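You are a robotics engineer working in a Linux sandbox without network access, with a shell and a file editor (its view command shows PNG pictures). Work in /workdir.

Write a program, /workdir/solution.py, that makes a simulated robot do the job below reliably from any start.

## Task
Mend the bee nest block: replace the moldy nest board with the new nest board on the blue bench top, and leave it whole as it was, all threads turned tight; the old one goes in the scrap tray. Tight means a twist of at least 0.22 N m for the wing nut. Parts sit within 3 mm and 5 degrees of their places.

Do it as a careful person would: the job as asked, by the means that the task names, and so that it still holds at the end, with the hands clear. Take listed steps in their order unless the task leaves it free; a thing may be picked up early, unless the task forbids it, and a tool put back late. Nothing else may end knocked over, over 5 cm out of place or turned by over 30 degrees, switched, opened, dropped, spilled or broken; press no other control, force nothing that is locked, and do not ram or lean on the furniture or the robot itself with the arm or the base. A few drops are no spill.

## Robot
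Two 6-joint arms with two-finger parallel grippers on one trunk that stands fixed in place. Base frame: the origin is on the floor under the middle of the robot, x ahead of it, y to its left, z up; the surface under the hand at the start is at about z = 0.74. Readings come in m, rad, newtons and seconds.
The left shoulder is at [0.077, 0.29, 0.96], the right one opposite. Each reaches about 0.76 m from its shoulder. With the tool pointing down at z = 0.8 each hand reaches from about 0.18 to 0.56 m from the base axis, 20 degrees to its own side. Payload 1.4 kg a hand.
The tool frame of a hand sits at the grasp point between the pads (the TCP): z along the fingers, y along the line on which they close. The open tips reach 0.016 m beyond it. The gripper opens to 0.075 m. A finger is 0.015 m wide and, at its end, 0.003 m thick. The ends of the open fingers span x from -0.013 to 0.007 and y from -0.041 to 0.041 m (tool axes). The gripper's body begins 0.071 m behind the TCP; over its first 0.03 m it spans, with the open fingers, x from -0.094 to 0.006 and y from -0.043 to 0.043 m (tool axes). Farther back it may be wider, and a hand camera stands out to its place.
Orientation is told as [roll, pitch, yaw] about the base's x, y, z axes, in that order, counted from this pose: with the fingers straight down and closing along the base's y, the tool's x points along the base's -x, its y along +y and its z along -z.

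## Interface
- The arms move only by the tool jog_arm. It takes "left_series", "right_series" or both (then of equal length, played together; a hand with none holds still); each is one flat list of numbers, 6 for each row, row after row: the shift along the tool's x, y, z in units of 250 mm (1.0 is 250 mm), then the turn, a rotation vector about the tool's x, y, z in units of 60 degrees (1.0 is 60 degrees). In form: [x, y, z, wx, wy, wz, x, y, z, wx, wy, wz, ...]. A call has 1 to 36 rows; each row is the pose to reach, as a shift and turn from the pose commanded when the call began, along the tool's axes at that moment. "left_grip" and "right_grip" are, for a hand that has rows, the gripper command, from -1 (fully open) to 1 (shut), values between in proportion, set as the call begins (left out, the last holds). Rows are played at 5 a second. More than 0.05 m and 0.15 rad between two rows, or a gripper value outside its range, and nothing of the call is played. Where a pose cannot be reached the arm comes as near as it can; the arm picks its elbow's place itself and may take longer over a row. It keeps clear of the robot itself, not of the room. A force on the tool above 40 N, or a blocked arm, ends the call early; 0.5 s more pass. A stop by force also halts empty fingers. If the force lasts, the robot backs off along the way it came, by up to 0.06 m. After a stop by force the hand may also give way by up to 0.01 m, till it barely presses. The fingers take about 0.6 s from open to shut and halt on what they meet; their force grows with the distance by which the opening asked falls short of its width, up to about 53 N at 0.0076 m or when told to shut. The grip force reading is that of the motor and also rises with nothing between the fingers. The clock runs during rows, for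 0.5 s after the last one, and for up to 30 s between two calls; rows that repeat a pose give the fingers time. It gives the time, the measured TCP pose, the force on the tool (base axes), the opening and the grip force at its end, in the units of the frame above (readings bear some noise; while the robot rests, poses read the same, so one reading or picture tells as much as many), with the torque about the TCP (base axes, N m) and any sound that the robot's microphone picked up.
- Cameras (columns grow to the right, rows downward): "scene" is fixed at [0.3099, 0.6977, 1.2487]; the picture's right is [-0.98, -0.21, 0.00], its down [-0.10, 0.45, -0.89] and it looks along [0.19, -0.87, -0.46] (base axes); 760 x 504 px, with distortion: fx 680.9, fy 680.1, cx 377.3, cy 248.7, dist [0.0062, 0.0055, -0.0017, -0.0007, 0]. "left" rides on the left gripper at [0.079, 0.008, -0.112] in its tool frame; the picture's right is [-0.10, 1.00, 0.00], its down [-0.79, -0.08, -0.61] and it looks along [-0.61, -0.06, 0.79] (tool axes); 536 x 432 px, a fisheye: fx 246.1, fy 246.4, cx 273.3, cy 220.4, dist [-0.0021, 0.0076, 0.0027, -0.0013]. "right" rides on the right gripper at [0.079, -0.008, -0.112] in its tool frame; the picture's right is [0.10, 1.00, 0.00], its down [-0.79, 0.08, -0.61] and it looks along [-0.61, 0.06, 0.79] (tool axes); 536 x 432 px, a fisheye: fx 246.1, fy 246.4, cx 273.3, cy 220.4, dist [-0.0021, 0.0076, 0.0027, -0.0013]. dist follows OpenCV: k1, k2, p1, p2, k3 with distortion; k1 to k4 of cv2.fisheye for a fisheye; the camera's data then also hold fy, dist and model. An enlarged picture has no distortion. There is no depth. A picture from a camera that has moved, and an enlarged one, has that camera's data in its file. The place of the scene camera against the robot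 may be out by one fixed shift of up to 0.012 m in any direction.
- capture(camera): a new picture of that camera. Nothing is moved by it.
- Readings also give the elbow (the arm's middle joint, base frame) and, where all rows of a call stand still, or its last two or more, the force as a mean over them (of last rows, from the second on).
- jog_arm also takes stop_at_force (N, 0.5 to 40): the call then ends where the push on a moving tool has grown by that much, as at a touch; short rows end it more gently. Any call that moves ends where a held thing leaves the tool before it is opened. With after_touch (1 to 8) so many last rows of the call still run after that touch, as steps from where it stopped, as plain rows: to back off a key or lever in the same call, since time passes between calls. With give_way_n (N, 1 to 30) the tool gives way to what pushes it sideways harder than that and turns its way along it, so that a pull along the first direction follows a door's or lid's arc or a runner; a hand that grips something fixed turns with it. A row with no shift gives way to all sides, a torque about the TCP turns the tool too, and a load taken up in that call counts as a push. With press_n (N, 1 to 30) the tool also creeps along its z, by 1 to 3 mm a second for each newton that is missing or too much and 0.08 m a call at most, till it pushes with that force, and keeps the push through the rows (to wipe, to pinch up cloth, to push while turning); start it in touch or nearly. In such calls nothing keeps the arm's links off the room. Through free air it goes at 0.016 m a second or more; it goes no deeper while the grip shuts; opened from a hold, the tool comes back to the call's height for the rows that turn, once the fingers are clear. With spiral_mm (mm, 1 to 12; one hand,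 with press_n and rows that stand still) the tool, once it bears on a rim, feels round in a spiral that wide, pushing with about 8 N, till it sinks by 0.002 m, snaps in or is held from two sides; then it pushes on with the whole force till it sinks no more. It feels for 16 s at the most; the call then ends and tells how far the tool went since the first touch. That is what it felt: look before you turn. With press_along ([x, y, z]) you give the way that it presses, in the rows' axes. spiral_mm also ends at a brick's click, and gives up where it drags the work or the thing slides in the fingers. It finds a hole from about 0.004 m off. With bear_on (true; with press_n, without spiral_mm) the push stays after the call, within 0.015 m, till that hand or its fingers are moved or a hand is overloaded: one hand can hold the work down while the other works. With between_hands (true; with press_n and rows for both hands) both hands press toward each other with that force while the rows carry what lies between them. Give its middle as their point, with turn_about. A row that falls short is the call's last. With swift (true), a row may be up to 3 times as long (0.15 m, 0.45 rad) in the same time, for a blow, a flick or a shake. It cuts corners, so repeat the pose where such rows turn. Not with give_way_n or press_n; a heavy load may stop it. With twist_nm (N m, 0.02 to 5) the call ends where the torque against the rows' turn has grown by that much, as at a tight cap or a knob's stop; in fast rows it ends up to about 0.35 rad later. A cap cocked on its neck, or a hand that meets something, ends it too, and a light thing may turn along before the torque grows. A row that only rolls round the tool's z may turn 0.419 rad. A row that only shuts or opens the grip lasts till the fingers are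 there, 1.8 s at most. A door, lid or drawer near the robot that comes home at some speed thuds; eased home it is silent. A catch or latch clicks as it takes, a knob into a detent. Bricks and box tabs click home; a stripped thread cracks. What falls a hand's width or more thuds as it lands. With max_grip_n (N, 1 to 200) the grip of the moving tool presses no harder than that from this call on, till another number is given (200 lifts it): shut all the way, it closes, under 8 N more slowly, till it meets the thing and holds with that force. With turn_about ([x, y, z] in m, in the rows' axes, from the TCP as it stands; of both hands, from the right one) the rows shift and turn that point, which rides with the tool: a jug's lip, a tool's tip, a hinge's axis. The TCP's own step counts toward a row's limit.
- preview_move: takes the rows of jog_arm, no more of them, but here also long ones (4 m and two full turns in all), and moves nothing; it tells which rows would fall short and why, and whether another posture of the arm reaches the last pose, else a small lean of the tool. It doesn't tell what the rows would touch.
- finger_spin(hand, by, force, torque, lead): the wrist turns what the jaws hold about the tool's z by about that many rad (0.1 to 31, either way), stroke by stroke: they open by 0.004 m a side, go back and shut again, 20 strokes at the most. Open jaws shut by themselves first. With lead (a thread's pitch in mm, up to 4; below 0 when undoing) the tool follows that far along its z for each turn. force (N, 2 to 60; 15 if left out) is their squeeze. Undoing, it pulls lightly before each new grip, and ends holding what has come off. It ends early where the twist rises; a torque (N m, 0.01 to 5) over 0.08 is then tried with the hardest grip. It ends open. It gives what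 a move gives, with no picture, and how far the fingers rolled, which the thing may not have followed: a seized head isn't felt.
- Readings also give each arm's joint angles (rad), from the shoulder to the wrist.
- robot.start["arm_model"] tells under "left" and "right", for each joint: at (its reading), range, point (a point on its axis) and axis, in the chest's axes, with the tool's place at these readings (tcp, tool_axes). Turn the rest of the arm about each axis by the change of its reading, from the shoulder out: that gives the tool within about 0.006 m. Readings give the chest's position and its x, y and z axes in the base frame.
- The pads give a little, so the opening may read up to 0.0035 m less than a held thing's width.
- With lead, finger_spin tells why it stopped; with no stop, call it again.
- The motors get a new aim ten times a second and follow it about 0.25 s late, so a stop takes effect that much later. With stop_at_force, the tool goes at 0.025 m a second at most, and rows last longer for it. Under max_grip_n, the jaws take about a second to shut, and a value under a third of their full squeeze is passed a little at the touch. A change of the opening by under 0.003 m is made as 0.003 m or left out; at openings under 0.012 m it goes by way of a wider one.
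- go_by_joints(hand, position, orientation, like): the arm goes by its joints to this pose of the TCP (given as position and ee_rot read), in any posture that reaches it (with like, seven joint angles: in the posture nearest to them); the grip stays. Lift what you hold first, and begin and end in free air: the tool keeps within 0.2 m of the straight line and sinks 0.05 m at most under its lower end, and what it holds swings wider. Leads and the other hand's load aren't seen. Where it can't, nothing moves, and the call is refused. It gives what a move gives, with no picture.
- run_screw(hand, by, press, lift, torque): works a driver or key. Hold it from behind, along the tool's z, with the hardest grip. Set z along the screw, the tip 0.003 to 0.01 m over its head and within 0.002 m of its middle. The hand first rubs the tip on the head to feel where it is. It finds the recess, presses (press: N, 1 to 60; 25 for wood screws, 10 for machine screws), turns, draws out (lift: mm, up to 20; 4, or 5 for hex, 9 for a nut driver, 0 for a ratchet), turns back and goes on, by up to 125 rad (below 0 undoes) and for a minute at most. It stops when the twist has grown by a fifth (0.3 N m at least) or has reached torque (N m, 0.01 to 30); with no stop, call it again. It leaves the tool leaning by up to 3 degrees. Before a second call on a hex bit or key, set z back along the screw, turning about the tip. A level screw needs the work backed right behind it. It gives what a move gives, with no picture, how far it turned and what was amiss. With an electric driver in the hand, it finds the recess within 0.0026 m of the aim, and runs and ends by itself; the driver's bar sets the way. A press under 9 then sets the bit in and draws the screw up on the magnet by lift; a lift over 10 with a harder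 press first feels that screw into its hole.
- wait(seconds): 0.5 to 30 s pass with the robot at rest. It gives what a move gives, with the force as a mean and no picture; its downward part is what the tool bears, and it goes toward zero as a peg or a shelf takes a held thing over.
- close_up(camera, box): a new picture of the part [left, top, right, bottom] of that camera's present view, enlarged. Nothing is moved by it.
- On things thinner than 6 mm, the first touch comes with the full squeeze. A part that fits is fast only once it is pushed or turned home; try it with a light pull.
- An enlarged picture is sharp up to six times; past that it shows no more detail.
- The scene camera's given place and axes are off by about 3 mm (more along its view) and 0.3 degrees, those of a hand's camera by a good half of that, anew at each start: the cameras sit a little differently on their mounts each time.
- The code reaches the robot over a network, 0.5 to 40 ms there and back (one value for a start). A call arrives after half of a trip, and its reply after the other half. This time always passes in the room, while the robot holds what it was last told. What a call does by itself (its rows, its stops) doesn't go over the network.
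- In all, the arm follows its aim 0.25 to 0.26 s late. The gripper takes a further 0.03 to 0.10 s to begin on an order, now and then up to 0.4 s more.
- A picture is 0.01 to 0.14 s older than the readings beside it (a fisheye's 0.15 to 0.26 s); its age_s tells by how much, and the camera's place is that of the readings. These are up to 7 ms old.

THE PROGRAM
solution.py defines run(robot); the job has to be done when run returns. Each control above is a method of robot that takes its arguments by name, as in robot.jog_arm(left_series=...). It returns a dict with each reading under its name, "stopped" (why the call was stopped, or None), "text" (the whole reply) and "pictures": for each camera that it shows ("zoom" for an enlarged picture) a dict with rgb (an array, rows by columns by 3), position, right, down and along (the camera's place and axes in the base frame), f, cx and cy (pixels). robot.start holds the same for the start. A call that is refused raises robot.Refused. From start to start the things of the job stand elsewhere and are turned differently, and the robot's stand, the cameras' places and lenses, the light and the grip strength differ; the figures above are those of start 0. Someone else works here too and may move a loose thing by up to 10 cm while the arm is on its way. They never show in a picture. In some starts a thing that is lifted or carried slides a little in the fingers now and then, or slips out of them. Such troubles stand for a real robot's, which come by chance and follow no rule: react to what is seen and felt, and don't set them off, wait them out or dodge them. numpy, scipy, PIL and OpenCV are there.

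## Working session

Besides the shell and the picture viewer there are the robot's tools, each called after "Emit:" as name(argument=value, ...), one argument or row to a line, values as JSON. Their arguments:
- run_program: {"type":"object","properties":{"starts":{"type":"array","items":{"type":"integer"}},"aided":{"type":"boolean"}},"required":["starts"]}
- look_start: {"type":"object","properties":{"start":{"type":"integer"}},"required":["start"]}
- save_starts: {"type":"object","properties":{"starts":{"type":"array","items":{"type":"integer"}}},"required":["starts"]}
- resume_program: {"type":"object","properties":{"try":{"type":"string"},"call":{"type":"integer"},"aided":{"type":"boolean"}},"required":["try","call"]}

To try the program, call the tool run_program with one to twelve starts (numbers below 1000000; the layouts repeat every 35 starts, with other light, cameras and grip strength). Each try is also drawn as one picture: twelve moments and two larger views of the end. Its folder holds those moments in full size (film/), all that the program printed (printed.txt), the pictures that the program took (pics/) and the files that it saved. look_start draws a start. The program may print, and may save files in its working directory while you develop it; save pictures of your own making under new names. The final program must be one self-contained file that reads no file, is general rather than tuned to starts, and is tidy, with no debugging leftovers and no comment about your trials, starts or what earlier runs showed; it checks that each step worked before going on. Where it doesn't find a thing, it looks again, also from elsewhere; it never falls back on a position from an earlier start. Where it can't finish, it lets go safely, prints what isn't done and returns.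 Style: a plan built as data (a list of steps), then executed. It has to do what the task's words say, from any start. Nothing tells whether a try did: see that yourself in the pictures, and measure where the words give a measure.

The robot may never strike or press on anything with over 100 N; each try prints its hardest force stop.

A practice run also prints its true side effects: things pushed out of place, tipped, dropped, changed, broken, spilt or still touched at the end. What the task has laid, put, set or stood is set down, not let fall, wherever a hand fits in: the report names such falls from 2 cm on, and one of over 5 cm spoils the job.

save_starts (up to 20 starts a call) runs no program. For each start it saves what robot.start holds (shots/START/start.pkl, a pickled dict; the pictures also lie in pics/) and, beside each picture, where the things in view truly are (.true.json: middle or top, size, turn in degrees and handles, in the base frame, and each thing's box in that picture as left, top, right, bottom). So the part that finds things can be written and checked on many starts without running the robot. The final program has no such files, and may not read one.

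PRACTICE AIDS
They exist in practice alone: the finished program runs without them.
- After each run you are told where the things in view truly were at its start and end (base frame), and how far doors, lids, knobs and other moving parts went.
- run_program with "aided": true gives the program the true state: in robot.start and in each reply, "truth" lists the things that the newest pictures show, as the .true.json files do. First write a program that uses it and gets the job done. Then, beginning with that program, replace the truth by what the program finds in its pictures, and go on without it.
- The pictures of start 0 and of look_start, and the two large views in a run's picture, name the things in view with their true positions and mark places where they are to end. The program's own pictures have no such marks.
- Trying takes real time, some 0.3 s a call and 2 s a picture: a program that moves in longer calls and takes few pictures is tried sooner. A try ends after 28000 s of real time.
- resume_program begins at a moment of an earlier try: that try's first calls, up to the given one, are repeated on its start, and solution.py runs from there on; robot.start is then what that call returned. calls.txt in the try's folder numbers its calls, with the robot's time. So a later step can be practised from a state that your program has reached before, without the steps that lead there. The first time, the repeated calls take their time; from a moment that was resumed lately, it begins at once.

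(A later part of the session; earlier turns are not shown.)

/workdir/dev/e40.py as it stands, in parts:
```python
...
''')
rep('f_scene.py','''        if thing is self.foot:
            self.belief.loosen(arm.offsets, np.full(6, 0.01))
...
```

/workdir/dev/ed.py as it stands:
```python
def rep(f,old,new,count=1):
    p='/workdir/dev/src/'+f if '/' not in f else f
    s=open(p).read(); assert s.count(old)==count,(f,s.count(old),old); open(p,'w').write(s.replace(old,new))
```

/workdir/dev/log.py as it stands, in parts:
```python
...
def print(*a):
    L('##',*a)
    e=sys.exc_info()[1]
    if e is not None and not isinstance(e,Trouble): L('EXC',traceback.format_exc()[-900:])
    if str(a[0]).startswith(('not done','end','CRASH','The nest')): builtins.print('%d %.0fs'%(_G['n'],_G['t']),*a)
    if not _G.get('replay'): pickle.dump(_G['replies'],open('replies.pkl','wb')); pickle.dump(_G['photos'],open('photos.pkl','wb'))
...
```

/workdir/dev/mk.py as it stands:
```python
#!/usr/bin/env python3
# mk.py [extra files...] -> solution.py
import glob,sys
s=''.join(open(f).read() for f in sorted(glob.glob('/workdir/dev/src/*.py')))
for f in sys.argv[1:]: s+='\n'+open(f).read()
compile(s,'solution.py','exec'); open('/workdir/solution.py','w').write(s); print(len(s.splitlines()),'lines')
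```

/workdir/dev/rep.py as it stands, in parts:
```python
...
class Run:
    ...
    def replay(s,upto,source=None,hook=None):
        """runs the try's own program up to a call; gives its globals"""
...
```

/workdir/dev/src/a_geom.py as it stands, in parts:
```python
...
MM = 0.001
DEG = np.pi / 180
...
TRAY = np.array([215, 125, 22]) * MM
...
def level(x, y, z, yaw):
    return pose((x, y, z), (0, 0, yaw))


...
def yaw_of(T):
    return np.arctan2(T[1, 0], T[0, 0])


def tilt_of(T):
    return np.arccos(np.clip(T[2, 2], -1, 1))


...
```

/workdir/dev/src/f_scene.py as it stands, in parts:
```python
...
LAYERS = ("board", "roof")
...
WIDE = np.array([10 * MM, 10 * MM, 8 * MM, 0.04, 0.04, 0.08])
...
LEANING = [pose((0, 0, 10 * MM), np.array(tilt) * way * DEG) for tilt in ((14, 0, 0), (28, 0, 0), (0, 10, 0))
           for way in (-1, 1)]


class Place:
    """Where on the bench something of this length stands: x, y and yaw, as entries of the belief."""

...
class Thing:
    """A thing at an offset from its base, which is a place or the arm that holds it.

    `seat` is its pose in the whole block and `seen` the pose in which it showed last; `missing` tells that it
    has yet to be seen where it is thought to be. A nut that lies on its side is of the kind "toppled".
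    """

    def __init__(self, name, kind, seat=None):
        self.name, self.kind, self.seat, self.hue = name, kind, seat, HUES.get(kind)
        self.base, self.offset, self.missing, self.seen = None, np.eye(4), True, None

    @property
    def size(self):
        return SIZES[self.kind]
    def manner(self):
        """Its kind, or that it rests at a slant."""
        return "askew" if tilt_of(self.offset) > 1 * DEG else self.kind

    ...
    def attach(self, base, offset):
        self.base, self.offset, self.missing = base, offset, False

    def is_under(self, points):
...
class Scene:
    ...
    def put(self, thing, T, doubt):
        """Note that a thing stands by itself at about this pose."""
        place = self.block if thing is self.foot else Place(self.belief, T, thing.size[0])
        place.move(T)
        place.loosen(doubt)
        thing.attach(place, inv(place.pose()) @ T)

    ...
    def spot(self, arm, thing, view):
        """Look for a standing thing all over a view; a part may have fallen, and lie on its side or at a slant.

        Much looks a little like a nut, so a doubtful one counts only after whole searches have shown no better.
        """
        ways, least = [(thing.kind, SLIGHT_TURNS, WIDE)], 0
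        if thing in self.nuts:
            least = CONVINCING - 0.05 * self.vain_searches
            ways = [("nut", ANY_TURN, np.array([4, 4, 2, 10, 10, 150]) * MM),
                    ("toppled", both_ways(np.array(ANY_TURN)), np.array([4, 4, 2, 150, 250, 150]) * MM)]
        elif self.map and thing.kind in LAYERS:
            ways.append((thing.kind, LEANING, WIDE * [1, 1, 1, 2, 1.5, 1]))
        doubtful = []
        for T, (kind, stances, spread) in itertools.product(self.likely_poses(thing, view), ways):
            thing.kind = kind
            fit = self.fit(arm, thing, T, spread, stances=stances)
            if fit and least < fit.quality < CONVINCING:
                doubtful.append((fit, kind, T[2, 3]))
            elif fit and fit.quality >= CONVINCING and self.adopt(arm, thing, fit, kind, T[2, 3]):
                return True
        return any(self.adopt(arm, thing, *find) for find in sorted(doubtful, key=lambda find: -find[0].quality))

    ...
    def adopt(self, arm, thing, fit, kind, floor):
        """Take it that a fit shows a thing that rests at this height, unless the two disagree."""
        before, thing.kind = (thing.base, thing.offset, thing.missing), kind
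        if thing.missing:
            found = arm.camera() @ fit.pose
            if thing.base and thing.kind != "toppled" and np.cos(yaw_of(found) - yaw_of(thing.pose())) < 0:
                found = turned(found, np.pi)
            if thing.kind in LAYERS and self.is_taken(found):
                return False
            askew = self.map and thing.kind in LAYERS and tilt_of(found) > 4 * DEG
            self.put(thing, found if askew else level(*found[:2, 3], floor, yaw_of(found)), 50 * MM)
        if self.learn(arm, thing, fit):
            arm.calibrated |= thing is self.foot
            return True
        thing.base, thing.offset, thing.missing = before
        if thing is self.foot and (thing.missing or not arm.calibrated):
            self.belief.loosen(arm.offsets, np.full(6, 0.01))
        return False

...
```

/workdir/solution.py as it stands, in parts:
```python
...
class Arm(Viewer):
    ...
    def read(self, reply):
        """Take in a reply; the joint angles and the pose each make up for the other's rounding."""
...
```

View /workdir/dev/v.png

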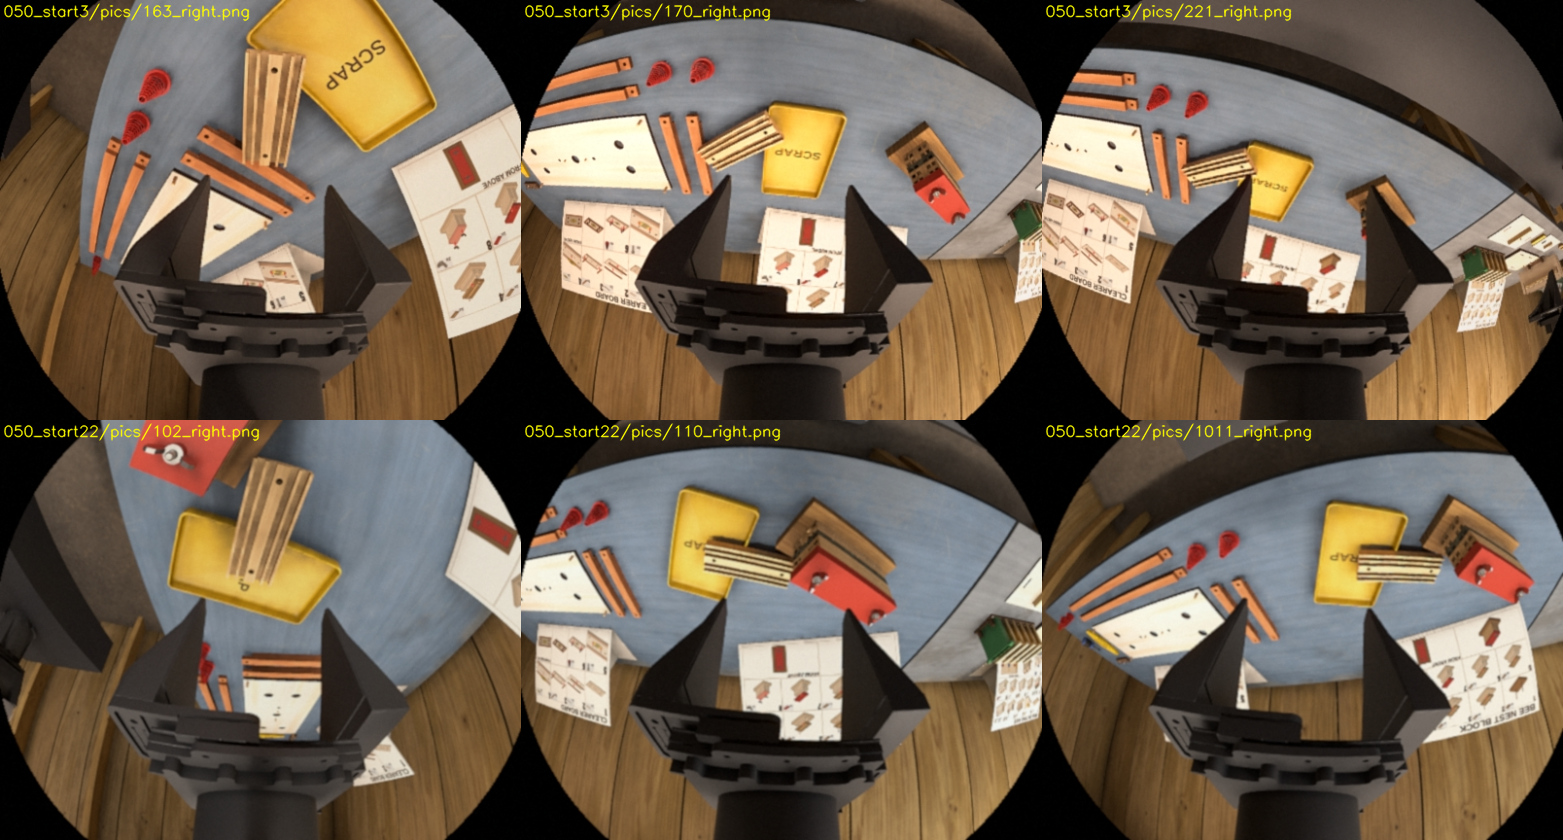

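```bash
cd /workdir/dev; cat > e50.py <<'E'
from ed import rep
rep('f_scene.py','''           for way in (-1, 1)]


class Place''','''           for way in (-1, 1)]
BRIDGING = [level(0, 0, TRAY[2], yaw * DEG) for yaw in (0, -10, 10)]


class Place''')
rep('f_scene.py','''    has yet to be seen where it is thought to be. A nut that lies on its side is of the kind "toppled".
''','''    has yet to be seen where it is thought to be, and `propped` that it has fallen onto the edges of other things.
    A nut that lies on its side is of the kind "toppled".
''')
rep('f_scene.py','''        self.base, self.offset, self.missing, self.seen = None, np.eye(4), True, None
''','''        self.base, self.offset, self.missing, self.propped, self.seen = None, np.eye(4), True, False, None
''')
rep('f_scene.py','''        """Its kind, or that it rests at a slant."""
        return "askew" if tilt_of(self.offset) > 1 * DEG else self.kind''','''        """Its kind, or that it does not rest squarely."""
        return "askew" if self.propped or tilt_of(self.offset) > 1 * DEG else self.kind''')
rep('f_scene.py','''        self.base, self.offset, self.missing = base, offset, False
''','''        self.base, self.offset, self.missing, self.propped = base, offset, False, False
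''')
rep('f_scene.py','''(thing.kind, LEANING, WIDE''','''(thing.kind, LEANING + BRIDGING, WIDE''')
rep('f_scene.py','''        before, thing.kind = (thing.base, thing.offset, thing.missing), kind''','''        before, thing.kind = (thing.base, thing.offset, thing.missing, thing.propped), kind''')
rep('f_scene.py','''            askew = self.map and thing.kind in LAYERS and tilt_of(found) > 4 * DEG
            self.put(thing, found if askew else level(*found[:2, 3], floor, yaw_of(found)), 50 * MM)
''','''            propped = self.map and thing.kind in LAYERS and (tilt_of(found) > 4 * DEG or found[2, 3] > floor + 11 * MM)
            self.put(thing, found if propped else level(*found[:2, 3], floor, yaw_of(found)), 50 * MM)
            thing.propped = bool(propped)
''')
rep('f_scene.py','''        thing.base, thing.offset, thing.missing = before''','''        thing.base, thing.offset, thing.missing, thing.propped = before''')
E
python3 e50.py; awk 'length>120' src/*.py; python3 mk.py log.py x14.py; cat > q4.py <<'E'
import sys; from rep import *
name,upto=sys.argv[1],int(sys.argv[2])
def hook(G): G['_G']['logname']='/tmp/rl_%s.txt'%name
G=Run(name).replay(upto,open('/workdir/solution.py').read(),hook)
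print(''.join(l[:170]+'\n'*(len(l)>170) for l in open('/tmp/rl_%s.txt'%name).readlines()[-int(sys.argv[3]):]))
E
grep -n "TRAY\b.*=\|TRAY_FLOOR.*=" src/a_geom.py; nproc; (time python3 q4.py 050_start22 90 12) > /tmp/a.txt 2>&1 & (time python3 q4.py 050_start3 142 14) > /tmp/b.txt 2>&1; wait; cat /tmp/a.txt /tmp/b.txt
```

```text
2361 lines
18:TRAY = np.array([215, 125, 22]) * MM
21:TRAY_FLOOR = 4 * MM
2
diverged at 87 jog_arm close_up
  80  127.4     grip 75 -> 75.0 F 0.0 moved [ 0.  -0.1  0.  -0.5 -0.1 -0.1]
  80  127.4  lose the new nest board (443.3 -226.8 810.5 | -91.4 t0.3) -> (443.3 -226.8 740.0 | -91.4 t0.0) 
  80  127.4 ## trying to drop 0: dropped
  83  132.4     line r go [ 0.   0.  90.9] err [-1.  -0.4 -0.9  0.3 -0.3  0.7]
  85  132.4    fit the block r q 0.68 d [ -6.   -0.5  -6.7 -14.5  14.2   4.2] sd [0.4 0.1 0.4 1.6 4.7 2. ] 
  85  132.4    learn (407.9 -74.7 740.0 | 61.0 t0.0)  
  85  132.4  spot? the block right True (407.9 -74.7 740.0 | 61.0 t0.0) 
  86  132.4    fit the new nest board r q 0.77 d [-1.5 -5.9 23.5 -2.8 -2.4  3.9] sd [ 0.1  0.2  0.3 11.   3.4  0.8] 
  86  132.4    learn (437.8 -224.2 763.5 | -101.2 t0.2)  
  86  132.4  spot? the new nest board right True (437.8 -224.2 763.5 | -101.2 t0.2) 
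  86  132.4 ## done: drop 0
  86  132.4  spot the new nest board 0.66 right grasp (-15.0 0.0 20.0 | 180.0 t180.0) (340.0 60.0 740.0 | 60.0 t0.0)


real	0m29.993s
user	0m28.028s
sys	0m0.457s
diverged at 139 jog_arm close_up
 131  199.5   held the new nest board moved [-0.7  0.1  0.3 -5.8  1.1 -6.8] w 57.4 (326.1 204.3 769.4 | -111.9 t0.7) 
 132  206.8   travel r (428.2 -220.3 830.7 | 124.5 t163.8) err [ 0.2 -0.9  1.2  3.3 -4.5 -4.3]
 132  206.8 DROP 1 (-332.1 -187.4 71.2 | 64.2 t0.3)
 133  208.2     grip 75 -> 74.9 F 0.1 moved [ 0.  -0.5 -0.2  0.   0.5 -1.4]
 133  208.2  lose the new nest board (446.7 -248.1 811.0 | 123.9 t0.3) -> (446.7 -248.1 740.0 | 123.9 t0.0) 
 133  208.2 ## trying to drop 3: dropped
 136  213.2     line r go [ 0.   0.  89.5] err [-1.6 -1.2  0.  -0.9  2.9  1.5]
 137  213.2    fit the block r none FAILED
 137  213.2  spot? the block right False  
 138  213.2    fit the new nest board r q 0.83 d [  0.7   1.1  18.8  -8.4 -27.   27.8] sd [0.2 0.1 0.3 7.7 2.4 0.7] 
 138  213.2    learn (445.4 -248.1 758.8 | 125.5 t1.6)  
 138  213.2  spot? the new nest board right True (445.4 -248.1 758.8 | 125.5 t1.6) 
 138  213.2 ## done: drop 3
 138  213.2  spot the new nest board 0.86 right grasp (1.7 -0.0 19.9 | -0.0 t172.0) (300.0 -160.0 740.0 | 100.0 t0.0)


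real	0m40.462s
user	0m44.615s
sys	0m0.512s
```

```bash
cd /workdir/dev; python3 mk.py; awk 'length>120' src/*.py; cp ../solution.py solution_v13.py; rm -rf src_bak13; cp -r src src_bak13; python3 -m pyflakes ../solution.py 2>&1 | head; grep -n "open(\|pickle\|_G\b" ../solution.py
```

```text
2245 lines
python3.13: No module named pyflakes
```

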